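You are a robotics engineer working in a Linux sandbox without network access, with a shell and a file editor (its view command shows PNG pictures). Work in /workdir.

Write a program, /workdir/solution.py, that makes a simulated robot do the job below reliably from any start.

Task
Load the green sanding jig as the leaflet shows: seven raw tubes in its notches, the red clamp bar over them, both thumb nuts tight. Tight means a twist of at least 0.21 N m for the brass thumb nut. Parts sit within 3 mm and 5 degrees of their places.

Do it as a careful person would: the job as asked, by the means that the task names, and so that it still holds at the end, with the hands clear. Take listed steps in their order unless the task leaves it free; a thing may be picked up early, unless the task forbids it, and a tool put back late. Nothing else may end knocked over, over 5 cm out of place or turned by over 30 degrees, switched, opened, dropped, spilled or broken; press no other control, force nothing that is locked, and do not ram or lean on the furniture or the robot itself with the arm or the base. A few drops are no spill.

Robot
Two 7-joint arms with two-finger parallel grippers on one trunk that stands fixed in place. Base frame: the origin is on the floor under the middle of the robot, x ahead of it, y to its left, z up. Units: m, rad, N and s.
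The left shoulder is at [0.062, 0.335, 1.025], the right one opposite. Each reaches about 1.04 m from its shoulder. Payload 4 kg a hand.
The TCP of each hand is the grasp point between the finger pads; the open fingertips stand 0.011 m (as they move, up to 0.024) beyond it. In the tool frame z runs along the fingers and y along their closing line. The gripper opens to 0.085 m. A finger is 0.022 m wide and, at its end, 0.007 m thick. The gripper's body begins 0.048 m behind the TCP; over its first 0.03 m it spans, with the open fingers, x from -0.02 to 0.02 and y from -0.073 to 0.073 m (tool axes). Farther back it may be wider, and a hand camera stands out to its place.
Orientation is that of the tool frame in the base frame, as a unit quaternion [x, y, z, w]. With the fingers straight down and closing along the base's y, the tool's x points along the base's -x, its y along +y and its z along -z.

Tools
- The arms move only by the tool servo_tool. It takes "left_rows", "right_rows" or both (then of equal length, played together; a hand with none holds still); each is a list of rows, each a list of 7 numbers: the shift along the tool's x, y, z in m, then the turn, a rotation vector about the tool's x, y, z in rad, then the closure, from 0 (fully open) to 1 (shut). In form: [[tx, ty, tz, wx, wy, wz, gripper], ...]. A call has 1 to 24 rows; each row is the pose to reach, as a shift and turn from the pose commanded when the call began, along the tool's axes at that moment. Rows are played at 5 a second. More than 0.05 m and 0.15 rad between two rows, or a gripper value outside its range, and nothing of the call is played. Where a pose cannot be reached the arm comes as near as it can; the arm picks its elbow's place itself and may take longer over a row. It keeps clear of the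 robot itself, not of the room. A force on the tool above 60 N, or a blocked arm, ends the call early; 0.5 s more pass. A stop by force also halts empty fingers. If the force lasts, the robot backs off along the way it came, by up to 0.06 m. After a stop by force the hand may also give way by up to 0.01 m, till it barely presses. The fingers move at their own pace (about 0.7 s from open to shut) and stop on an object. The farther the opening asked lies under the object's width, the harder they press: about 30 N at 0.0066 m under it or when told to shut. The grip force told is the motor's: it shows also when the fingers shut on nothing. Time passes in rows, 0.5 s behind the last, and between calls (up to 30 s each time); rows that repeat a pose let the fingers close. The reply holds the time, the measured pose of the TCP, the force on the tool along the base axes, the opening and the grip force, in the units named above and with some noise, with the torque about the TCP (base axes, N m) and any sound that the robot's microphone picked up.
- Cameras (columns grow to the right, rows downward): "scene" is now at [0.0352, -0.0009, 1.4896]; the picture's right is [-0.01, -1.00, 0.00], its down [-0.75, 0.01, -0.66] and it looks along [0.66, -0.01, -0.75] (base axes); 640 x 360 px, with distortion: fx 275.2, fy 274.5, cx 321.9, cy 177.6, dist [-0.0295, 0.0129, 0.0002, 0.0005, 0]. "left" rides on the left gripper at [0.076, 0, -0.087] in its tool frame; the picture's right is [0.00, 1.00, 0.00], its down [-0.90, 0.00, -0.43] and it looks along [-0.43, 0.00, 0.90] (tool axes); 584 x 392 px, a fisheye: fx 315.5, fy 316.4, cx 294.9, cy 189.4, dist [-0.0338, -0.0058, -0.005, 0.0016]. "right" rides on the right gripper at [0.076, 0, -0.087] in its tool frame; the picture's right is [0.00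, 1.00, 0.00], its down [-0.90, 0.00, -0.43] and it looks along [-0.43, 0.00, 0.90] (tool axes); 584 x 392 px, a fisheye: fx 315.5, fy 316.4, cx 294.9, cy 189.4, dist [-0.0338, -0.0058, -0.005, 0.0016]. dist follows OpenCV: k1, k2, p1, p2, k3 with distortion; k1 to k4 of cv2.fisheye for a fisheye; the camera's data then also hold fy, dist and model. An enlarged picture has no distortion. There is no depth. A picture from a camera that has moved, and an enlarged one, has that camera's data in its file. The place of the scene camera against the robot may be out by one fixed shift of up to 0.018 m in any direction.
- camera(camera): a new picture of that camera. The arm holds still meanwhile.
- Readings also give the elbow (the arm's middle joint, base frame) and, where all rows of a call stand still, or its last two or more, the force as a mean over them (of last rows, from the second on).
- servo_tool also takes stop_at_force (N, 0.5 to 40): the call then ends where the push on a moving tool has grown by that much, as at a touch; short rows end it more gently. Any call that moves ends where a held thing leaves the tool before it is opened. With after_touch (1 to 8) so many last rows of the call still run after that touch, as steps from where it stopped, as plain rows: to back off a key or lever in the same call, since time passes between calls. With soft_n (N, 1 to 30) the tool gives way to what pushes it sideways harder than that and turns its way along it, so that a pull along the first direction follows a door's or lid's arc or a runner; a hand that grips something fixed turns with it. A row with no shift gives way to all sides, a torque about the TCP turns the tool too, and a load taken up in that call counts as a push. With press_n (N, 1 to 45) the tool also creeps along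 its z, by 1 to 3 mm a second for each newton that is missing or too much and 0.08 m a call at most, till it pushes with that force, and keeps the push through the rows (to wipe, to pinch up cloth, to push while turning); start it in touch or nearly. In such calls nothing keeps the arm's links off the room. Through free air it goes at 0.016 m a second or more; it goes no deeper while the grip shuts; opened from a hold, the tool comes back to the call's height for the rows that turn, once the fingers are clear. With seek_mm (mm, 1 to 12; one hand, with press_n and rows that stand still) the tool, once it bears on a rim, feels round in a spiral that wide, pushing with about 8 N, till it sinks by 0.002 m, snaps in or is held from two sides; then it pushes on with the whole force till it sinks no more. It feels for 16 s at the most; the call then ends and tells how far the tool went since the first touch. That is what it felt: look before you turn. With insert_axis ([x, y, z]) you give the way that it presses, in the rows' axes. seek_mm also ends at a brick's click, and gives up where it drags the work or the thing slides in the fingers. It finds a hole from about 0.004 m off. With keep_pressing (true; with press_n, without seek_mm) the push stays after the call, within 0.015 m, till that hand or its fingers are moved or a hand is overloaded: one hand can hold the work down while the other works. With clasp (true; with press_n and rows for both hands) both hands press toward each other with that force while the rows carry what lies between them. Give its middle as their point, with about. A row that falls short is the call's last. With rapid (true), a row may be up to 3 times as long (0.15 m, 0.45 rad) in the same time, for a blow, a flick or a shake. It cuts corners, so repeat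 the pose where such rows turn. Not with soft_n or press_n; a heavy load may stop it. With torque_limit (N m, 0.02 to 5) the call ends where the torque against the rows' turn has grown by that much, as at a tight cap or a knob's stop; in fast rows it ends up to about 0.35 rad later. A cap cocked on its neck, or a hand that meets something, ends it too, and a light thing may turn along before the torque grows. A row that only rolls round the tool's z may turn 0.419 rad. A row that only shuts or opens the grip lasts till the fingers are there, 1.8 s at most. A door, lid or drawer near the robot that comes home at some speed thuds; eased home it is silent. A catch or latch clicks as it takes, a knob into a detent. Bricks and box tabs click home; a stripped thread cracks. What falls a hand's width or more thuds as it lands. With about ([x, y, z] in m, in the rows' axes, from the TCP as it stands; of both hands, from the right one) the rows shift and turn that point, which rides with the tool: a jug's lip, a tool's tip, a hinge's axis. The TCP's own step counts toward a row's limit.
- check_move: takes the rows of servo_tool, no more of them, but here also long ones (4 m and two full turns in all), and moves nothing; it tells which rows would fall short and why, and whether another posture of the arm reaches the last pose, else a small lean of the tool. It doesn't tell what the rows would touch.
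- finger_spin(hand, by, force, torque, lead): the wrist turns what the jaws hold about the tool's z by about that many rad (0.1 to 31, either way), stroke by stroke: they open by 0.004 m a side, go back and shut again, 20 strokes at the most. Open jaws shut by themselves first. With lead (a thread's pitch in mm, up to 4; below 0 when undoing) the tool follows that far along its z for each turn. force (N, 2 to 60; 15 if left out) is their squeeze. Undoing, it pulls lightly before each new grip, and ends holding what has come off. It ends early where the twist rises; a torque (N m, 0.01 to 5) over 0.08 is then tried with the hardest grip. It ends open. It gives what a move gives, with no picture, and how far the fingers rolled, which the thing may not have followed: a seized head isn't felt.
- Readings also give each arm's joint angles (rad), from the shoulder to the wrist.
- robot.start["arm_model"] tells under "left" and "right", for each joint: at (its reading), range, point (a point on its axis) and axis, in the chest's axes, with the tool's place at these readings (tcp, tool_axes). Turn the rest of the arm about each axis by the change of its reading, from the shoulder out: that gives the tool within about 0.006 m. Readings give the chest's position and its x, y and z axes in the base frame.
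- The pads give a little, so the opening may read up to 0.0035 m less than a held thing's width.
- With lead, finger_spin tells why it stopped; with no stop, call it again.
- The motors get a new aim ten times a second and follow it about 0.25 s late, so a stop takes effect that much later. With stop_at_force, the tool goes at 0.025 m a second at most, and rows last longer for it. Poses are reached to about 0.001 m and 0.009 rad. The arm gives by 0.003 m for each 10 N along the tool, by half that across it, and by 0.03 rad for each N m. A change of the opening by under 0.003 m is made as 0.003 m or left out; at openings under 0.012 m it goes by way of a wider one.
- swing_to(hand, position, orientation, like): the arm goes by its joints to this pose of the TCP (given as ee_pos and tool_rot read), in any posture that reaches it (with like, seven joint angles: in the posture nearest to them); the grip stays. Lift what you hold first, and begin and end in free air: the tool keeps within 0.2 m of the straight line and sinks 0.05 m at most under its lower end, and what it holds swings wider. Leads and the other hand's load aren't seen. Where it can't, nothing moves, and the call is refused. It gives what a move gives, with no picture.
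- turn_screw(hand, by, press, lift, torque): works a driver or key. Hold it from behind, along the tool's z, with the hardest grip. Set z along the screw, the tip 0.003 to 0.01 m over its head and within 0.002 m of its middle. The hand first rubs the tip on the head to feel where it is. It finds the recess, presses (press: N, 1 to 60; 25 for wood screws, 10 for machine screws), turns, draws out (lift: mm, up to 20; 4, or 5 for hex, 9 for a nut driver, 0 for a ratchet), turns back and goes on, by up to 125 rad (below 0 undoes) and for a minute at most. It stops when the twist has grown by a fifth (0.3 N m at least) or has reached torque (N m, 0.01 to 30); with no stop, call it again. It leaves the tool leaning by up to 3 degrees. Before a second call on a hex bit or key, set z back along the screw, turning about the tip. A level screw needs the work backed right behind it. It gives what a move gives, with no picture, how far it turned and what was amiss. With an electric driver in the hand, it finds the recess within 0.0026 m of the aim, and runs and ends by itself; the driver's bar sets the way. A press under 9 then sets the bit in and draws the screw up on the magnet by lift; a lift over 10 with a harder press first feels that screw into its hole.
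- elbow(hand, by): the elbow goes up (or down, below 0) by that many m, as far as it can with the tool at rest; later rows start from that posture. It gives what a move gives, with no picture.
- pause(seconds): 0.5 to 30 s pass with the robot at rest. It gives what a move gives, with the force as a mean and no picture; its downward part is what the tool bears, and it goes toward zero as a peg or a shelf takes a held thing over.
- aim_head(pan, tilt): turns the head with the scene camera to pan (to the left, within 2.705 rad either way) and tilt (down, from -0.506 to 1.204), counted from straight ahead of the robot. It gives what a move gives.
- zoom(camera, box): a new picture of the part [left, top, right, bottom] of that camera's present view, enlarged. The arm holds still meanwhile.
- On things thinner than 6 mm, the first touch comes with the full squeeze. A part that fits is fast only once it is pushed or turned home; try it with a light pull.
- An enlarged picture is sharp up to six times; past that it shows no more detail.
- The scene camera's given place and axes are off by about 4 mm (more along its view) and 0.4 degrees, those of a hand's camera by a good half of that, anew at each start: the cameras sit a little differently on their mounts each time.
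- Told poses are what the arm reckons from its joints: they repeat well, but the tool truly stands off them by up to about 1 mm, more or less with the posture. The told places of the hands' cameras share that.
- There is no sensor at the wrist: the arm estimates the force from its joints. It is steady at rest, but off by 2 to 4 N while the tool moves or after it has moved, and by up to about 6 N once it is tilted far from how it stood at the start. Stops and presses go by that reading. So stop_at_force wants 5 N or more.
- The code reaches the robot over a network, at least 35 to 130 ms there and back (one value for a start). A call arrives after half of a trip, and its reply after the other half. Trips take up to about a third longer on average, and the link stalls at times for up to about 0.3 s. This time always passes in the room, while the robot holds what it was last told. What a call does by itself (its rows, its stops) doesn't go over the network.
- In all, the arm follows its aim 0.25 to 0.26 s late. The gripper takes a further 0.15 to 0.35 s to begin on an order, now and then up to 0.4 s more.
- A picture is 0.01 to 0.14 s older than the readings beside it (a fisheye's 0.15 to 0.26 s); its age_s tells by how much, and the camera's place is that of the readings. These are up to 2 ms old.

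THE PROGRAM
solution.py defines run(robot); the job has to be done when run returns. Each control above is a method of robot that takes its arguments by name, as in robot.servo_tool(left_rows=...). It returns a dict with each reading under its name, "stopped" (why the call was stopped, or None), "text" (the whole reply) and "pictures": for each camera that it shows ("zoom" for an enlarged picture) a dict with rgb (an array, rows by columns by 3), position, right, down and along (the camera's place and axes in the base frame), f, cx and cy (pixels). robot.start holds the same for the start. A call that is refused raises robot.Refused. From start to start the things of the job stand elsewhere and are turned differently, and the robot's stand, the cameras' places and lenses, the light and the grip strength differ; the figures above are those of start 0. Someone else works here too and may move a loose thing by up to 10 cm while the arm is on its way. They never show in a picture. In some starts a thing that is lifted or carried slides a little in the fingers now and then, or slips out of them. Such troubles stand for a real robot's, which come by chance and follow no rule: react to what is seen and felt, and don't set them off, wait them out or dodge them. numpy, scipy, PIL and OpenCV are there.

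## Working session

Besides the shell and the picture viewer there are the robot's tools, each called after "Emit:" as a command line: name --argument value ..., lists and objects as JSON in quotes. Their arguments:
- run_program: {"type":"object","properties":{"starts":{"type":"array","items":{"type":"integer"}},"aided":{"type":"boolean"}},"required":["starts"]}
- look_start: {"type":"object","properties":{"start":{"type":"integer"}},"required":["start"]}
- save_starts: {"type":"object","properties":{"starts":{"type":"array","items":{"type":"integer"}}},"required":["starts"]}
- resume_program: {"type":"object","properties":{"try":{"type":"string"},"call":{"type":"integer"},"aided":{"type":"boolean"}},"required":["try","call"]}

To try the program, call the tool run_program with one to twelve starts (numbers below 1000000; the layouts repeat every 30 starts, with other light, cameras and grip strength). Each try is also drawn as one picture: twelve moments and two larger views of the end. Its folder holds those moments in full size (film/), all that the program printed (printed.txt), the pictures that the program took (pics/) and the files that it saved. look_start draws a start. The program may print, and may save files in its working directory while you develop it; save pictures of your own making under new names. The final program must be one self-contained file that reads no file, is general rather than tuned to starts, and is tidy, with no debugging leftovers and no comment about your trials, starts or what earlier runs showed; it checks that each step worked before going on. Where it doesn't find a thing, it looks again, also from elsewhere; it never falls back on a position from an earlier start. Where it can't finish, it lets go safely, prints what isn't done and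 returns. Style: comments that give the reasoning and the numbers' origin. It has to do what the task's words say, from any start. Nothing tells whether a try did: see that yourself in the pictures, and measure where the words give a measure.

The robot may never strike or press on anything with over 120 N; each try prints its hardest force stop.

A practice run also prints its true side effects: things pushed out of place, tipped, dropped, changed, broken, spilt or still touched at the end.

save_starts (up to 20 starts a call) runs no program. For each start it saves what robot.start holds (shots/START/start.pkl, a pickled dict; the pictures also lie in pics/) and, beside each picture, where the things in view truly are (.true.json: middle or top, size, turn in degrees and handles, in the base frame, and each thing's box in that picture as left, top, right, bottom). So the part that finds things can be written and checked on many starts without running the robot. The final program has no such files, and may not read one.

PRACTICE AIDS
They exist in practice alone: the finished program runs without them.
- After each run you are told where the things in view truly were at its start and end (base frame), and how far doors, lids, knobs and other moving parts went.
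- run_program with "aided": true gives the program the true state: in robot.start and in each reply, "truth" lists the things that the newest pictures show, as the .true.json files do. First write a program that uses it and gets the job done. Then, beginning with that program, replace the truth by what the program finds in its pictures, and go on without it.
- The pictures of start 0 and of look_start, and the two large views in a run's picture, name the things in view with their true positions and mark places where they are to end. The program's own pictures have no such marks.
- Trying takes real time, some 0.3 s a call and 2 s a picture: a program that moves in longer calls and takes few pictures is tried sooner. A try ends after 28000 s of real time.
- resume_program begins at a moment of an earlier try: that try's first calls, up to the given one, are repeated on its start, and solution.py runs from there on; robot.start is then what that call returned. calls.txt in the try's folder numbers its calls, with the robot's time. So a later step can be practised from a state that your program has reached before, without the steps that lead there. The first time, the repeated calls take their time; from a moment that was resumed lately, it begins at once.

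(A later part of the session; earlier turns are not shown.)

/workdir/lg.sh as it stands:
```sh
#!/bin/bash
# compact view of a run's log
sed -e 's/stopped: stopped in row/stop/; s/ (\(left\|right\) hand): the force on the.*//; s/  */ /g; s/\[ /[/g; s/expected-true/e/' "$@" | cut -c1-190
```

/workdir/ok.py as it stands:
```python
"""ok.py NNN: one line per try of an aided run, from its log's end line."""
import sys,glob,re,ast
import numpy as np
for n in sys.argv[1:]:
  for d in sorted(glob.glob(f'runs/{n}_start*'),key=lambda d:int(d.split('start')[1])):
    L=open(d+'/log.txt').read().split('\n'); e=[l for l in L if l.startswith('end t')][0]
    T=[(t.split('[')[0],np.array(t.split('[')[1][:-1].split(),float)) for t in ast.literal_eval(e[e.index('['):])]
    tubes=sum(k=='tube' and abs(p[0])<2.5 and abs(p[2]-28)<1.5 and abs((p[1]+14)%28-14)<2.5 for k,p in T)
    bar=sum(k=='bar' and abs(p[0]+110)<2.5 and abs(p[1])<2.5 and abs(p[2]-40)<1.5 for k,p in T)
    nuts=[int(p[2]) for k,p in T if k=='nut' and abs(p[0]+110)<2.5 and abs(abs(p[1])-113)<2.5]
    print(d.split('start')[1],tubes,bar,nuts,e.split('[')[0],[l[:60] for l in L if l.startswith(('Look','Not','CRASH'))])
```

Emit:
run_program --starts '[436,437,438,439,440,441,442,443,444,445]' --aided true

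```text
start 436: the program ran to its end; ended at 761 s after 409 calls; force stops 0; side effects: none; picture: runs/049_start436/film.png
truly, at the start (base frame, m): raw tube middle [0.763, -0.307, 0.746], turned 4.0 degrees; raw tube middle [0.675, -0.251, 0.762], turned 1.0 degrees; raw tube middle [0.674, -0.22, 0.762], turned 1.0 degrees; raw tube middle [0.673, -0.189, 0.762], turned 1.0 degrees; raw tube middle [0.672, -0.158, 0.762], turned 1.0 degrees; raw tube middle [0.672, -0.127, 0.762], turned 1.0 degrees; raw tube middle [0.671, -0.096, 0.762], turned 1.0 degrees; red clamp bar middle [0.629, 0.291, 0.746], turned -3.0 degrees; brass thumb nut middle [0.664, 0.349, 0.748], turned 99.0 degrees; brass thumb nut middle [0.544, 0.376, 0.748], turned 58.0 degrees; long wooden cradle middle [0.673, -0.189, 0.751], turned 1.0 degrees
truly, at the end (base frame, m): raw tube middle [0.686, -0.006, 0.768], turned 0.0 degrees; raw tube middle [0.685, 0.022, 0.768], turned 0.0 degrees; raw tube middle [0.685, 0.05, 0.768], turned 0.0 degrees; raw tube middle [0.685, 0.078, 0.768], turned 0.0 degrees; raw tube middle [0.684, 0.105, 0.768], turned 0.0 degrees; raw tube middle [0.686, 0.135, 0.768], turned 0.0 degrees; raw tube middle [0.685, 0.162, 0.768], turned 0.0 degrees; red clamp bar middle [0.576, 0.078, 0.781], turned -90.0 degrees; brass thumb nut middle [0.608, 0.122, 0.775], turned 170.0 degrees; brass thumb nut middle [0.575, 0.191, 0.802], turned 105.0 degrees; long wooden cradle middle [0.673, -0.189, 0.751], turned 1.0 degrees

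start 437: the program ran to its end; ended at 854 s after 454 calls; force stops 0; side effects: none; picture: runs/049_start437/film.png
truly, at the start (base frame, m): raw tube middle [0.663, -0.327, 0.762], turned -2.0 degrees; raw tube middle [0.664, -0.296, 0.762], turned -2.0 degrees; raw tube middle [0.67, 0.002, 0.756], turned 48.0 degrees; raw tube middle [0.666, -0.234, 0.762], turned -2.0 degrees; raw tube middle [0.667, -0.203, 0.762], turned -2.0 degrees; raw tube middle [0.668, -0.172, 0.762], turned -2.0 degrees; raw tube middle [0.669, -0.141, 0.762], turned -2.0 degrees; red clamp bar middle [0.705, 0.202, 0.746], turned -1.0 degrees; brass thumb nut middle [0.67, 0.29, 0.748], turned 23.0 degrees; brass thumb nut middle [0.724, 0.344, 0.748], turned 147.0 degrees; long wooden cradle middle [0.666, -0.234, 0.751], turned -2.0 degrees
truly, at the end (base frame, m): raw tube middle [0.685, -0.056, 0.768], turned 0.0 degrees; raw tube middle [0.685, -0.028, 0.768], turned 0.0 degrees; raw tube middle [0.685, 0.112, 0.768], turned 0.0 degrees; raw tube middle [0.684, 0.0, 0.768], turned 0.0 degrees; raw tube middle [0.684, 0.029, 0.768], turned 0.0 degrees; raw tube middle [0.685, 0.056, 0.768], turned 0.0 degrees; raw tube middle [0.685, 0.084, 0.768], turned 0.0 degrees; red clamp bar middle [0.575, 0.027, 0.78], turned -90.0 degrees; brass thumb nut middle [0.575, 0.141, 0.802], turned 88.0 degrees; brass thumb nut middle [0.663, 0.07, 0.764], turned 0.0 degrees; long wooden cradle middle [0.666, -0.234, 0.751], turned -2.0 degrees

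start 438: the program ran to its end; ended at 839 s after 393 calls; force stops 0; side effects: none; picture: runs/049_start438/film.png
truly, at the start (base frame, m): raw tube middle [0.686, -0.33, 0.762], turned 2.0 degrees; raw tube middle [0.685, -0.299, 0.762], turned 2.0 degrees; raw tube middle [0.684, -0.268, 0.762], turned 2.0 degrees; raw tube middle [0.682, -0.237, 0.762], turned 2.0 degrees; raw tube middle [0.681, -0.206, 0.762], turned 2.0 degrees; raw tube middle [0.65, 0.098, 0.757], turned -46.0 degrees; raw tube middle [0.636, -0.147, 0.762], turned -177.0 degrees; red clamp bar middle [0.651, 0.199, 0.746], turned 1.0 degrees; brass thumb nut middle [0.693, 0.255, 0.748], turned -115.0 degrees; brass thumb nut middle [0.608, 0.252, 0.748], turned 122.0 degrees; long wooden cradle middle [0.682, -0.237, 0.751], turned 2.0 degrees
truly, at the end (base frame, m): raw tube middle [0.685, -0.056, 0.768], turned 0.0 degrees; raw tube middle [0.685, -0.028, 0.768], turned 0.0 degrees; raw tube middle [0.684, 0.001, 0.768], turned 0.0 degrees; raw tube middle [0.686, 0.028, 0.768], turned 0.0 degrees; raw tube middle [0.685, 0.057, 0.768], turned 0.0 degrees; raw tube middle [0.685, 0.112, 0.768], turned 0.0 degrees; raw tube middle [0.685, 0.084, 0.768], turned -180.0 degrees; red clamp bar middle [0.575, 0.028, 0.78], turned -90.0 degrees; brass thumb nut middle [0.575, 0.141, 0.802], turned -137.0 degrees; brass thumb nut middle [0.575, -0.085, 0.802], turned -104.0 degrees; long wooden cradle middle [0.682, -0.238, 0.751], turned 3.0 degrees

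start 439: the program ran to its end; ended at 804 s after 389 calls; force stops 0; side effects: none; picture: runs/049_start439/film.png
truly, at the start (base frame, m): raw tube middle [0.677, -0.284, 0.762], turned -2.0 degrees; raw tube middle [0.679, -0.253, 0.762], turned -2.0 degrees; raw tube middle [0.68, -0.222, 0.762], turned -2.0 degrees; raw tube middle [0.681, -0.191, 0.762], turned -2.0 degrees; raw tube middle [0.635, 0.154, 0.759], turned 76.0 degrees; raw tube middle [0.684, -0.129, 0.762], turned -2.0 degrees; raw tube middle [0.685, -0.098, 0.762], turned -2.0 degrees; red clamp bar middle [0.652, 0.287, 0.746], turned -11.0 degrees; brass thumb nut middle [0.66, 0.392, 0.748], turned 158.0 degrees; brass thumb nut middle [0.552, 0.359, 0.748], turned 142.0 degrees; long wooden cradle middle [0.681, -0.191, 0.751], turned -2.0 degrees
truly, at the end (base frame, m): raw tube middle [0.685, -0.006, 0.768], turned 0.0 degrees; raw tube middle [0.686, 0.023, 0.768], turned 0.0 degrees; raw tube middle [0.685, 0.05, 0.768], turned 0.0 degrees; raw tube middle [0.685, 0.077, 0.768], turned 0.0 degrees; raw tube middle [0.686, 0.163, 0.768], turned 180.0 degrees; raw tube middle [0.684, 0.107, 0.768], turned 0.0 degrees; raw tube middle [0.685, 0.134, 0.768], turned 0.0 degrees; red clamp bar middle [0.575, 0.078, 0.78], turned -90.0 degrees; brass thumb nut middle [0.575, 0.191, 0.802], turned -133.0 degrees; brass thumb nut middle [0.575, -0.035, 0.802], turned -96.0 degrees; long wooden cradle middle [0.681, -0.192, 0.751], turned -2.0 degrees

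start 440: the program ran to its end; ended at 572 s after 311 calls; force stops 0; side effects: none; picture: runs/049_start440/film.png
truly, at the start (base frame, m): raw tube middle [0.716, -0.29, 0.762], turned -1.0 degrees; raw tube middle [0.716, -0.259, 0.762], turned -1.0 degrees; raw tube middle [0.717, -0.228, 0.762], turned -1.0 degrees; raw tube middle [0.718, -0.197, 0.762], turned -1.0 degrees; raw tube middle [0.718, -0.166, 0.762], turned -1.0 degrees; raw tube middle [0.74, 0.081, 0.756], turned 52.0 degrees; raw tube middle [0.72, -0.104, 0.762], turned -1.0 degrees; red clamp bar middle [0.715, 0.278, 0.746], turned 0.0 degrees; brass thumb nut middle [0.793, 0.371, 0.748], turned 87.0 degrees; brass thumb nut middle [0.658, 0.361, 0.748], turned -107.0 degrees
truly, at the end (base frame, m): raw tube middle [0.735, -0.006, 0.768], turned 0.0 degrees; raw tube middle [0.734, 0.023, 0.768], turned 0.0 degrees; raw tube middle [0.735, 0.049, 0.768], turned 0.0 degrees; raw tube middle [0.735, 0.079, 0.768], turned 0.0 degrees; raw tube middle [0.735, 0.107, 0.768], turned 0.0 degrees; raw tube middle [0.734, 0.162, 0.768], turned 0.0 degrees; raw tube middle [0.736, 0.135, 0.768], turned 0.0 degrees; red clamp bar middle [0.625, 0.078, 0.78], turned -90.0 degrees; brass thumb nut middle [0.625, -0.035, 0.802], turned 147.0 degrees; brass thumb nut middle [0.625, 0.191, 0.802], turned -129.0 degrees

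start 441: the program ran to its end; ended at 931 s after 472 calls; force stops 0; side effects: none; picture: runs/049_start441/film.png
truly, at the start (base frame, m): raw tube middle [0.685, -0.373, 0.762], turned 0.0 degrees; raw tube middle [0.685, -0.342, 0.762], turned 0.0 degrees; raw tube middle [0.685, -0.311, 0.762], turned 0.0 degrees; raw tube middle [0.685, -0.28, 0.762], turned 0.0 degrees; raw tube middle [0.617, 0.005, 0.757], turned 85.0 degrees; raw tube middle [0.685, -0.218, 0.762], turned 0.0 degrees; raw tube middle [0.715, -0.019, 0.756], turned 79.0 degrees; red clamp bar middle [0.675, 0.158, 0.746], turned -2.0 degrees; brass thumb nut middle [0.571, 0.249, 0.748], turned -78.0 degrees; brass thumb nut middle [0.699, 0.219, 0.748], turned -117.0 degrees; long wooden cradle middle [0.685, -0.28, 0.751], turned 0.0 degrees; leaflet middle [0.919, -0.022, 0.885], turned -90.0 degrees
truly, at the end (base frame, m): raw tube middle [0.686, -0.106, 0.768], turned 0.0 degrees; raw tube middle [0.685, -0.078, 0.768], turned 0.0 degrees; raw tube middle [0.686, -0.05, 0.768], turned 0.0 degrees; raw tube middle [0.686, -0.022, 0.768], turned 0.0 degrees; raw tube middle [0.686, 0.006, 0.768], turned 0.0 degrees; raw tube middle [0.684, 0.034, 0.768], turned 0.0 degrees; raw tube middle [0.685, 0.062, 0.768], turned 0.0 degrees; red clamp bar middle [0.575, -0.021, 0.78], turned -90.0 degrees; brass thumb nut middle [0.615, 0.018, 0.775], turned 123.0 degrees; brass thumb nut middle [0.575, 0.091, 0.802], turned -139.0 degrees; long wooden cradle middle [0.685, -0.281, 0.751], turned 0.0 degrees

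start 442: the program ran to its end; ended at 1031 s after 563 calls; force stops 0; side effects: none; picture: runs/049_start442/film.png
truly, at the start (base frame, m): raw tube middle [0.699, -0.284, 0.762], turned -4.0 degrees; raw tube middle [0.701, -0.253, 0.762], turned -4.0 degrees; raw tube middle [0.704, -0.222, 0.762], turned -4.0 degrees; raw tube middle [0.706, -0.191, 0.762], turned -4.0 degrees; raw tube middle [0.708, -0.16, 0.762], turned -4.0 degrees; raw tube middle [0.71, -0.129, 0.762], turned -4.0 degrees; raw tube middle [0.713, -0.098, 0.762], turned -4.0 degrees; red clamp bar middle [0.688, 0.237, 0.746], turned -173.0 degrees; brass thumb nut middle [0.59, 0.314, 0.748], turned -150.0 degrees; brass thumb nut middle [0.831, 0.344, 0.748], turned -107.0 degrees; long wooden cradle middle [0.706, -0.191, 0.751], turned -4.0 degrees
truly, at the end (base frame, m): raw tube middle [0.735, -0.006, 0.768], turned 0.0 degrees; raw tube middle [0.735, 0.022, 0.768], turned 0.0 degrees; raw tube middle [0.734, 0.051, 0.768], turned 0.0 degrees; raw tube middle [0.735, 0.078, 0.768], turned 0.0 degrees; raw tube middle [0.736, 0.106, 0.768], turned 0.0 degrees; raw tube middle [0.735, 0.134, 0.768], turned 0.0 degrees; raw tube middle [0.735, 0.162, 0.768], turned 0.0 degrees; red clamp bar middle [0.625, 0.077, 0.78], turned 90.0 degrees; brass thumb nut middle [0.728, 0.493, 0.607], turned 68.0 degrees; brass thumb nut middle [0.625, 0.191, 0.802], turned -130.0 degrees; long wooden cradle middle [0.706, -0.191, 0.751], turned -4.0 degrees

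start 443: the program ran to its end; ended at 932 s after 472 calls; force stops 0; side effects: none; picture: runs/049_start443/film.png
truly, at the start (base frame, m): raw tube middle [0.672, -0.375, 0.762], turned -1.0 degrees; raw tube middle [0.672, -0.344, 0.762], turned -1.0 degrees; raw tube middle [0.673, -0.313, 0.762], turned -1.0 degrees; raw tube middle [0.674, -0.282, 0.762], turned -1.0 degrees; raw tube middle [0.674, -0.251, 0.762], turned -1.0 degrees; raw tube middle [0.77, -0.017, 0.756], turned -91.0 degrees; raw tube middle [0.635, 0.069, 0.757], turned 120.0 degrees; red clamp bar middle [0.637, 0.172, 0.746], turned -4.0 degrees; brass thumb nut middle [0.662, 0.263, 0.748], turned 133.0 degrees; brass thumb nut middle [0.837, 0.239, 0.748], turned -22.0 degrees
truly, at the end (base frame, m): raw tube middle [0.685, -0.106, 0.768], turned 0.0 degrees; raw tube middle [0.685, -0.077, 0.768], turned 0.0 degrees; raw tube middle [0.685, -0.051, 0.768], turned 0.0 degrees; raw tube middle [0.685, -0.021, 0.768], turned 0.0 degrees; raw tube middle [0.684, 0.006, 0.768], turned 0.0 degrees; raw tube middle [0.685, 0.062, 0.768], turned 180.0 degrees; raw tube middle [0.686, 0.034, 0.768], turned 0.0 degrees; red clamp bar middle [0.575, -0.022, 0.78], turned -90.0 degrees; brass thumb nut middle [0.575, 0.091, 0.802], turned 105.0 degrees; brass thumb nut middle [0.605, -0.038, 0.775], turned -36.0 degrees; long wooden cradle middle [0.674, -0.283, 0.751], turned -1.0 degrees

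start 444: the program ran to its end; ended at 1064 s after 467 calls; force stops 0; side effects: none; picture: runs/049_start444/film.png
truly, at the start (base frame, m): raw tube middle [0.662, -0.438, 0.762], turned -2.0 degrees; raw tube middle [0.663, -0.407, 0.762], turned -2.0 degrees; raw tube middle [0.664, -0.376, 0.762], turned -2.0 degrees; raw tube middle [0.666, -0.345, 0.762], turned -2.0 degrees; raw tube middle [0.667, -0.314, 0.762], turned -2.0 degrees; raw tube middle [0.668, -0.283, 0.762], turned -2.0 degrees; raw tube middle [0.682, -0.221, 0.746], turned 2.0 degrees; red clamp bar middle [0.647, 0.094, 0.746], turned 1.0 degrees; brass thumb nut middle [0.728, 0.222, 0.748], turned 67.0 degrees; brass thumb nut middle [0.833, 0.17, 0.748], turned -2.0 degrees; long wooden cradle middle [0.666, -0.345, 0.751], turned -2.0 degrees
truly, at the end (base frame, m): raw tube middle [0.685, -0.128, 0.768], turned 0.0 degrees; raw tube middle [0.685, -0.101, 0.768], turned 0.0 degrees; raw tube middle [0.686, -0.071, 0.768], turned 0.0 degrees; raw tube middle [0.685, -0.043, 0.768], turned 0.0 degrees; raw tube middle [0.686, -0.016, 0.768], turned 0.0 degrees; raw tube middle [0.685, 0.012, 0.768], turned 0.0 degrees; raw tube middle [0.684, -0.156, 0.768], turned 0.0 degrees; red clamp bar middle [0.575, -0.072, 0.781], turned -90.0 degrees; brass thumb nut middle [0.575, -0.185, 0.802], turned -171.0 degrees; brass thumb nut middle [0.575, 0.041, 0.802], turned 169.0 degrees; long wooden cradle middle [0.666, -0.346, 0.751], turned -2.0 degrees

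start 445: the program ran to its end; ended at 1486 s after 797 calls; force stops 0; side effects: none; picture: runs/049_start445/film.png
truly, at the start (base frame, m): raw tube middle [0.666, -0.371, 0.762], turned 0.0 degrees; raw tube middle [0.666, -0.34, 0.762], turned 0.0 degrees; raw tube middle [0.666, -0.309, 0.762], turned 0.0 degrees; raw tube middle [0.666, -0.278, 0.762], turned 0.0 degrees; raw tube middle [0.666, -0.247, 0.762], turned 0.0 degrees; raw tube middle [0.665, -0.216, 0.762], turned 0.0 degrees; raw tube middle [0.727, 0.056, 0.757], turned -71.0 degrees; red clamp bar middle [0.694, 0.153, 0.746], turned -5.0 degrees; brass thumb nut middle [0.62, 0.271, 0.748], turned 71.0 degrees; brass thumb nut middle [0.753, 0.218, 0.748], turned -95.0 degrees; long wooden cradle middle [0.666, -0.278, 0.751], turned 0.0 degrees
truly, at the end (base frame, m): raw tube middle [0.685, -0.106, 0.768], turned 0.0 degrees; raw tube middle [0.685, -0.077, 0.768], turned 0.0 degrees; raw tube middle [0.686, -0.05, 0.768], turned 0.0 degrees; raw tube middle [0.685, -0.021, 0.768], turned 0.0 degrees; raw tube middle [0.686, 0.006, 0.768], turned 0.0 degrees; raw tube middle [0.686, 0.035, 0.768], turned 0.0 degrees; raw tube middle [0.686, 0.062, 0.768], turned 0.0 degrees; red clamp bar middle [0.576, -0.021, 0.781], turned -90.0 degrees; brass thumb nut middle [0.575, 0.091, 0.802], turned 72.0 degrees; brass thumb nut middle [0.584, 0.114, 0.754], turned -180.0 degrees; long wooden cradle middle [0.666, -0.278, 0.751], turned 0.0 degrees
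```

```bash
cd /workdir && python3 ok.py 049 | cut -c1-700
```

```text
436 7 1 [62] end t 761 real 600  ['Looking again: drop', 'Looking again: drop', 'Looking again: drop', 'Looking again: there is no room to take the nut', 'Looking again: there is no room to take the nut', 'Looking again: there is no room to take the nut', 'Looking again: there is no room to take the nut', 'Looking again: there is no room to take the nut', 'Looking again: there is no room to take the nut', 'Looking again: there is no room to take the nut', 'Looking again: there is no room to take the nut', 'Looking again: there is no room to take the nut', 'Looking again: there is no room to take the nut', 'Not done, as go after go went wrong: 1 nut(s) not in place, ']
437 7 1 [62] end t 854 real 665  ['Looking again: drop', 'Looking again: drop', 'Looking again: drop', 'Looking again: drop', 'Looking again: there is no room to take the nut', 'Looking again: there is no room to take the nut', 'Looking again: there is no room to take the nut', 'Looking again: there is no room to take the nut', 'Looking again: there is no room to take the nut', 'Looking again: there is no room to take the nut', 'Looking again: there is no room to take the nut', 'Looking again: there is no room to take the nut', 'Looking again: there is no room to take the nut', 'Looking again: there is no room to take the nut', 'Not done, as go after go went wrong: 1 nut(s) not in place, ']
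438 7 1 [62, 62] end t 837 real 697  ['Looking again: drop', 'Looking again: drop', 'Looking again: drop', 'Looking again: drop']
439 7 1 [62, 62] end t 802 real 636  ['Looking again: drop', 'Looking again: drop', 'Looking again: drop', 'Looking again: drop']
440 7 1 [62, 62] end t 570 real 435  ['Looking again: drop', 'Looking again: drop', 'Looking again: drop', 'Looking again: drop']
441 7 1 [62] end t 931 real 750  ['Looking again: drop', 'Looking again: drop', 'Looking again: drop', 'Looking again: there is no room to take the nut', 'Looking again: there is no room to take the nut', 'Looking again: there is no room to take the nut', 'Looking again: there is no room to take the nut', 'Looking again: there is no room to take the nut', 'Looking again: there is no room to take the nut', 'Looking again: there is no room to take the nut', 'Looking again: there is no room to take the nut', 'Looking again: there is no room to take the nut', 'Looking again: there is no room to take the nut', 'Not done, as go after go went wrong: 1 nut(s) not in place, ']
442 7 1 [62] end t 1031 real 800  ['Looking again: drop', 'Looking again: drop', 'Looking again: the fingers do not hold the nut', 'Looking again: the nut is not where it was seen', 'Looking again: the nut is not where it was seen', 'Looking again: the nut is not where it was seen', 'Looking again: the nut is not where it was seen', 'Looking again: the nut is not where it was seen', 'Looking again: the nut is not where it was seen', 'Looking again: the nut is not where it was seen', 'Looking again: the nut is not where it was seen', 'Looking again: the nut is not where it was seen', 'Looking again: the nut is not where it was seen', 'Looking again: the nut is not where it was seen', 'Not don
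443 7 1 [62] end t 932 real 726  ['Looking again: stopped in row 11 (right hand): the held thin', 'Looking again: drop', 'Looking again: drop', 'Looking again: drop', 'Looking again: there is no room to take the nut', 'Looking again: there is no room to take the nut', 'Looking again: there is no room to take the nut', 'Looking again: there is no room to take the nut', 'Looking again: there is no room to take the nut', 'Looking again: there is no room to take the nut', 'Looking again: there is no room to take the nut', 'Looking again: there is no room to take the nut', 'Looking again: there is no room to take the nut', 'Looking again: there is no room to take the nut', 'Not done, as go after 
444 7 1 [62, 62] end t 1062 real 992  ['Looking again: the fingers do not hold the tube', 'Looking again: stopped in row 17 (left hand): the held thing', 'Looking again: drop', 'Looking again: stopped in row 9 (left hand): the held thing ', 'Looking again: stopped in row 6 (left hand): the held thing ', 'Looking again: drop', 'Looking again: drop']
445 7 1 [62] end t 1486 real 1309  ['Looking again: drop', 'Looking again: the fingers do not hold the nut', 'Looking again: drop', 'Looking again: there is no room to take the nut', 'Looking again: there is no room to take the nut', 'Looking again: the nut is not where it was seen', 'Looking again: the nut is not where it was seen', 'Looking again: there is no room to take the nut', 'Looking again: there is no room to take the nut', 'Looking again: the nut is not where it was seen', 'Looking again: the nut is not where it was seen', 'Looking again: there is no room to take the nut', 'Looking again: there is no room to take the nut', 'Looking again: the fingers do not hold the nut', 'Looking
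```

```bash
cd /workdir && for s in 436 437 441 443; do echo "=== $s"; ./lg.sh runs/049_start$s/log.txt | awk '/located nut/{f=1} f' | grep -v "nutx\|survey\|end nut" | cut -c1-170 | head -32; done
```

```text
=== 436
 located nut[-22.6 269.7 8. 0. 0. ] err [-1.6 -1.3 -0. ] h0 t0 -> ('[-0.2 -0.7 0. ] h0 t0', 'sup 0.89', 'p0')
 [205] left along 0 tilt 0.00 beyond 17.5 open 46 h -0 roll 0.0 -> nut[-110. 113. 62. -22.5 0. ] roll 0.0 via 0
 [213] MOVED nut[-65. 191. 11. 89. 0.] -> nut[-69. 197. 8. 93. 0.] hand 92 -> 92
 DROP 3/8 [-65.4 191.7 103.3]
Looking again: drop
 located nut[-70.4 196.3 8. 0. 0. ] err [-1.4 -0.7 -0. ] h0 t0 -> ('[-0.4 -0.4 0. ] h0 t0', 'sup 0.90', 'p0')
 [224] left along 0 tilt 0.00 beyond 17.5 open 46 h -0 roll 0.0 -> nut[-110. 113. 62. -22.5 0. ] roll 0.0 via 0
 DROP 1/4 [-89.7 154.9 103.9]
Looking again: drop
 located nut[-142.6 297.1 8. 0. 0. ] err [-1.6 -0.9 -0. ] h0 t0 -> ('[-0.8 -0.5 -0. ] h0 t0', 'sup 0.89', 'p0')
 [243] left along 0 tilt -0.25 beyond 19.5 open 46 h -68 roll 0.0 -> nut[-110. 113. 62. -22.5 0. ] roll 0.0 via 0
 [249] carried gap 28.5 e [0. 0. 0.] h0 t0
 put e [0. 0. -0.] h0 t0
 located nut[-51.6 146.7 8. 0. 0. ] err [-5.6 -2.3 -0. ] h0 t180 -> ('[-0.5 -0.3 -0. ] h0 t180', 'sup 0.00', 'p3142')
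 [261] left along 0 tilt -3.39 beyond 19.5 open 46 h 90 roll 0.0 -> nut[-30. 250. 17.7 90. -103.1] roll 0.0 via 0
 [268] carried gap 28.5 e [-1. 0. 0.] h0 t103
 put e [5. 3. 3.7] h0 t90
 located nut[-35.6 253.8 8. 0. 0. ] err [-0.6 6.8 -6. ] h0 t90 -> ('[-1.2 -1.5 0.3] h0 t90', 'sup 0.00', 'p1571')
 [282] left along 0 tilt 1.57 beyond 19.5 open 46 h 92 roll 0.0 -> nut[-30. 250. 12.9 90. -28.6] roll 0.0 via 0
 [287] carried gap 27.5 e [0. -1. -1.] h0 t28
 put e [-1. 4. 4.9] h0 t0
 located nut[-31.1 245.5 8. 0. 0. ] err [-2.1 -0.5 -0. ] h0 t0 -> ('[-0.7 -0.2 -0. ] h0 t0', 'sup 0.89', 'p0')
 [302] left along 0 tilt 0.00 beyond 17.5 open 46 h 0 roll 0.0 -> nut[-110. -113. 62. -45. 0.] roll 0.0 via 0
 DROP 6/15 [-67.3 77.8 103.3]
Looking again: drop
 located nut[-65.5 47.5 18. 0. 0. ] err [11.5 3.5 -17. ] h0 t126 -> ('[-0.2 0.5 1.7] h0 t126', 'sup 0.00', 'p2042')
Looking again: there is no room to take the nut
 located nut[-65.7 47.5 18. 0. 0. ] err [11.3 3.5 -17. ] h0 t126 -> ('[-0.2 -0.5 -0.1] h0 t126', 'sup 0.00', 'p2199')
Looking again: there is no room to take the nut
 located nut[-65.7 47.5 18. 0. 0. ] err [11.3 3.5 -17. ] h0 t126 -> ('[-0.5 -0.1 2. ] h0 t126', 'sup 0.00', 'p2199')
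Looking again: there is no room to take the nut
 located nut[-65.7 47.5 18. 0. 0. ] err [11.3 3.5 -17. ] h0 t126 -> ('[0. -0.6 0.3] h0 t126', 'sup 0.00', 'p2199')
=== 437
 located nut[-15.7 261.6 8. 0. 0. ] err [-0.7 -0.4 -0. ] h0 t0 -> ('[0.1 0.3 0. ] h0 t0', 'sup 0.89', 'p0')
 [203] left along 0 tilt 0.00 beyond 17.5 open 46 h 0 roll 0.0 -> nut[-110. 113. 62. -22.5 0. ] roll 0.0 via 0
 DROP 5/8 [-86.4 150.2 102.8]
Looking again: drop
 located nut[-73. 195.4 8. 0. 0. ] err no truth -> ('no truth', 'sup 0.00', 'p3142')
 [222] left along 0 tilt -3.39 beyond 19.5 open 46 h 0 roll 0.0 -> nut[-30. 250. 17.7 90. -103.1] roll 0.0 via 0
 [229] carried gap 27.9 e [0. -1. 1.] h0 t103
 put e [-6. 3. 3.7] h0 t90
 [233] MOVED nut[-24. 247. 14. -1. 0.] -> nut[-3. 247. 14. -1. 0.] hand 19 -> 102
 located nut[-0.9 254.5 8. 0. 0. ] err [2.1 7.5 -6. ] h0 t90 -> ('[-0.1 -1.1 0.3] h0 t90', 'sup 0.00', 'p1571')
 [243] left along 0 tilt 1.57 beyond 19.5 open 46 h 92 roll 0.0 -> nut[-30. 250. 12.9 90. -28.6] roll 0.0 via 0
 [249] carried gap 29.3 e [0. -0. -1.] h0 t29
 put e [-1. 7. 4.9] h0 t0
 located nut[-30.6 242.1 8. 0. 0. ] err [-1.6 -0.9 -0. ] h0 t0 -> ('[-0.9 -0.9 -0. ] h0 t0', 'sup 0.89', 'p0')
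 [264] left along 0 tilt 0.00 beyond 17.5 open 46 h 0 roll 0.0 -> nut[-110. 113. 62. -22.5 0. ] roll 0.0 via 0
 [272] MOVED nut[-26. 158. 12. 121. 0.] -> nut[-31. 166. 8. 88. 0.] hand 110 -> 110
 DROP 4/7 [-86.4 149.4 103.6]
Looking again: drop
 located nut[-31.9 165.2 8. 0. 0. ] err [-0.9 -0.8 -0. ] h0 t0 -> ('[-0.4 -0.6 0. ] h0 t0', 'sup 0.90', 'p0')
 [283] left along 0 tilt 0.00 beyond 17.5 open 40 h -23 roll 0.0 -> nut[-110. 113. 62. -22.5 0. ] roll 0.0 via 0
 [289] carried gap 28.4 e [0. 0. 0.] h0 t0
 [290] stop 14
 put e [0. 0. -0.] h0 t0
 located nut[37.8 315.7 8. 0. 0. ] err [-1.2 -0.3 -0. ] h0 t0 -> ('[-0.8 0.1 0. ] h0 t0', 'sup 0.79', 'p0')
 [301] left along 0 tilt 0.00 beyond 19.5 open 40 h -0 roll 0.1 -> nut[-110. -113. 62. -45. 0.] roll 0.0 via 0
 DROP 6/19 [-15.6 156.7 105.6]
Looking again: drop
 located nut[-36.5 147. 8. 0. 0. ] err [-0.5 1. -6. ] h0 t90 -> ('[-0.3 -0.5 0.3] h0 t90', 'sup 0.00', 'p1571')
 [320] left along 0 tilt -1.27 beyond 21.5 open 40 h -9 roll -0.2 -> nut[-30. 250. 12.9 -90. 28.6] roll 0.0 via 0
 [326] carried gap 27.9 e [-1. 0. 0.] h0 t28
 put e [-3. 8. 4.9] h0 t0
 located nut[-27.7 241.2 8. 0. 0. ] err [-0.7 -0.8 -0. ] h0 t0 -> ('[-0.1 -0.6 0. ] h0 t0', 'sup 0.89', 'p0')
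=== 441
 located nut[-116. 270.4 8. 0. 0. ] err [-2. -0.6 -0. ] h0 t0 -> ('[-0.7 -0.7 -0. ] h0 t0', 'sup 0.76', 'p0')
 [223] left along 0 tilt 0.00 beyond 17.5 open 46 h 0 roll 0.0 -> nut[-110. 113. 62. -22.5 0. ] roll 0.0 via 0
 DROP 0/7 [-113.3 247.1 103.4]
Looking again: drop
 located nut[-94. 195.8 8. 0. 0. ] err [-5. -1.2 -0. ] h0 t180 -> ('[-0. -0.1 -0. ] h0 t180', 'sup 0.00', 'p3142')
 [242] left along 0 tilt -3.59 beyond 21.5 open 46 h -23 roll 0.0 -> nut[-30. 250. 17.7 45. -103.1] roll 0.0 via 0
 [249] carried gap 28.9 e [-1. -1. 0.] h0 t103
 put e [5. -2. 3.7] h0 t90
 located nut[-33.6 255.4 8. 0. 0. ] err [2.4 2.4 -6. ] h0 t90 -> ('[-0.7 -0.5 0.3] h0 t90', 'sup 0.00', 'p1571')
 located nut[12.4 240.9 8. 0. 0. ] err [-1.6 -0.1 -0. ] h0 t0 -> ('[0. -0.4 -0. ] h0 t0', 'sup 0.40', 'p0')
 [262] left along 0 tilt 1.72 beyond 17.5 open 46 h 40 roll 0.0 -> nut[-30. 250. 15.1 45. -51.6] roll 0.0 via 0
 [267] carried gap 28.1 e [0. -1. -1.] h0 t51
 put e [8. 8. 7.1] h0 t0
 located nut[-39.3 241.5 8. 0. 0. ] err [-1.3 -0.5 -0. ] h0 t0 -> ('[0. -0.7 -0. ] h0 t0', 'sup 0.89', 'p0')
 located nut[12.3 240.9 8. 0. 0. ] err [-1.7 -0.1 -0. ] h0 t0 -> None
 [280] left along 0 tilt 0.00 beyond 17.5 open 46 h 0 roll 0.0 -> nut[-110. 113. 62. -22.5 0. ] roll 0.0 via 0
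 DROP 0/6 [-49.7 219.2 103.9]
Looking again: drop
 located nut[12.4 240.9 8. 0. 0. ] err [-1.6 -0.1 -0. ] h0 t0 -> ('[-0.5 -0.1 -0. ] h0 t0', 'sup 0.90', 'p0')
 located nut[-37.5 271.9 8. 0. 0. ] err [-5.5 -2.1 -0. ] h0 t180 -> None
 [299] left along 0 tilt 0.00 beyond 17.5 open 46 h 0 roll 0.0 -> nut[-110. 113. 62. -22.5 0. ] roll 0.0 via 0
 [305] carried gap 28.9 e [0. 0. 1.] h0 t0
 [306] stop 14
 put e [0. 0. -0.] h0 t0
 located nut[-37.5 272. 8. 0. 0. ] err [-5.5 -2. -0. ] h0 t180 -> ('[-0.1 -1.6 -0. ] h0 t180', 'sup 0.00', 'p3142')
 [317] left along 0 tilt 3.74 beyond 23.2 open 46 h 68 roll 0.0 -> nut[-30. 210. 17.7 -90. 103.1] roll 0.0 via 0
 [325] carried gap 28.1 e [0. 0. 1.] h0 t103
 put e [0. 4. 3.7] h0 t90
 located nut[-24.6 202.9 8. 0. 0. ] err [5.4 -3.1 -6. ] h0 t90 -> ('[-0.4 -0.4 0.3] h0 t90', 'sup 0.00', 'p1571')
 [339] left along 0 tilt -1.57 beyond 17.5 open 46 h -88 roll 0.0 -> nut[-30. 210. 15.1 -90. 51.6] roll 0.0 via 0
 [344] carried gap 28.5 e [0. -0. -1.] h0 t52
 put e [0. 12. 7.1] h0 t0
=== 443
 located nut[-24.6 284.5 8. 0. 0. ] err [-1.6 -0.5 -0. ] h0 t0 -> ('[-0. -1.1 -0. ] h0 t0', 'sup 0.79', 'p0')
 [263] left along 0 tilt 0.00 beyond 19.5 open 40 h -0 roll 0.1 -> nut[-110. 113. 62. -22.5 0. ] roll 0.0 via 0
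 DROP 0/8 [-34. 260.7 105.6]
Looking again: drop
 located nut[-36.8 220.4 8. 0. 0. ] err [-1.8 -0.6 -0. ] h0 t0 -> ('[-0.5 -1. -0. ] h0 t0', 'sup 0.89', 'p0')
 [282] left along 0 tilt 0.00 beyond 17.5 open 46 h -23 roll 0.0 -> nut[-110. 113. 62. -22.5 0. ] roll 0.0 via 0
 DROP 4/6 [-97.3 130.7 103.3]
Looking again: drop
 located nut[-85.3 160. 8. 0. 0. ] err no truth -> ('no truth', 'sup 0.00', 'p3142')
 [302] left along 0 tilt -3.59 beyond 21.5 open 40 h 45 roll 0.0 -> nut[-30. 250. 17.7 45. -103.1] roll 0.0 via 0
 [308] carried gap 28.5 e [0. -1. 0.] h0 t104
 put e [1. 4. 3.7] h0 t90
 located nut[-27.7 248.7 8. 0. 0. ] err [2.3 2.7 -6. ] h0 t90 -> ('[-0.4 -0.7 0.3] h0 t90', 'sup 0.00', 'p1571')
 [321] left along 0 tilt 1.72 beyond 17.5 open 46 h 48 roll 0.0 -> nut[-30. 250. 15.1 45. -51.6] roll 0.0 via 0
 [326] carried gap 28.8 e [0. -1. 0.] h0 t52
 put e [14. 10. 7.1] h0 t0
 located nut[-45.5 240. 8. 0. 0. ] err [-1.5 0. -0. ] h0 t0 -> ('[-0.1 -0.3 0. ] h0 t0', 'sup 0.89', 'p0')
 [339] left along 0 tilt 0.00 beyond 17.5 open 46 h -23 roll 0.0 -> nut[-110. 113. 62. -22.5 0. ] roll 0.0 via 0
 [345] carried gap 28.5 e [0. 0. 1.] h0 t0
 [346] stop 14
 put e [0. 0. -0.] h0 t0
 located nut[149.5 260.5 8. 0. 0. ] err [-2.5 -0.5 -0. ] h0 t0 -> ('[-0.2 -0.7 -0. ] h0 t0', 'sup 0.86', 'p0')
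 [357] left along 0 tilt 0.30 beyond 19.5 open 40 h 23 roll 0.0 -> nut[-110. -113. 62. -45. 0.] roll 0.0 via 3
 DROP 28/37 [-54.6 2.4 104.8]
Looking again: drop
 located nut[-67.1 -17.7 18. 0. 0. ] err [12.9 -1.7 -17. ] h0 t126 -> ('[0.3 0. 1.3] h0 t126', 'sup 0.00', 'p2199')
Looking again: there is no room to take the nut
 located nut[-67.2 -17.4 18. 0. 0. ] err [12.8 -1.4 -17. ] h0 t126 -> ('[0.6 -1.2 -0. ] h0 t126', 'sup 0.00', 'p2042')
Looking again: there is no room to take the nut
 located nut[-67.4 -17.6 18. 0. 0. ] err [12.6 -1.6 -17. ] h0 t126 -> ('[0.3 -0.4 2.2] h0 t126', 'sup 0.00', 'p2042')
Looking again: there is no room to take the nut
 located nut[-67.2 -17.5 18. 0. 0. ] err [12.8 -1.5 -17. ] h0 t126 -> ('[0.6 -1.4 -0.2] h0 t126', 'sup 0.00', 'p2042')
```

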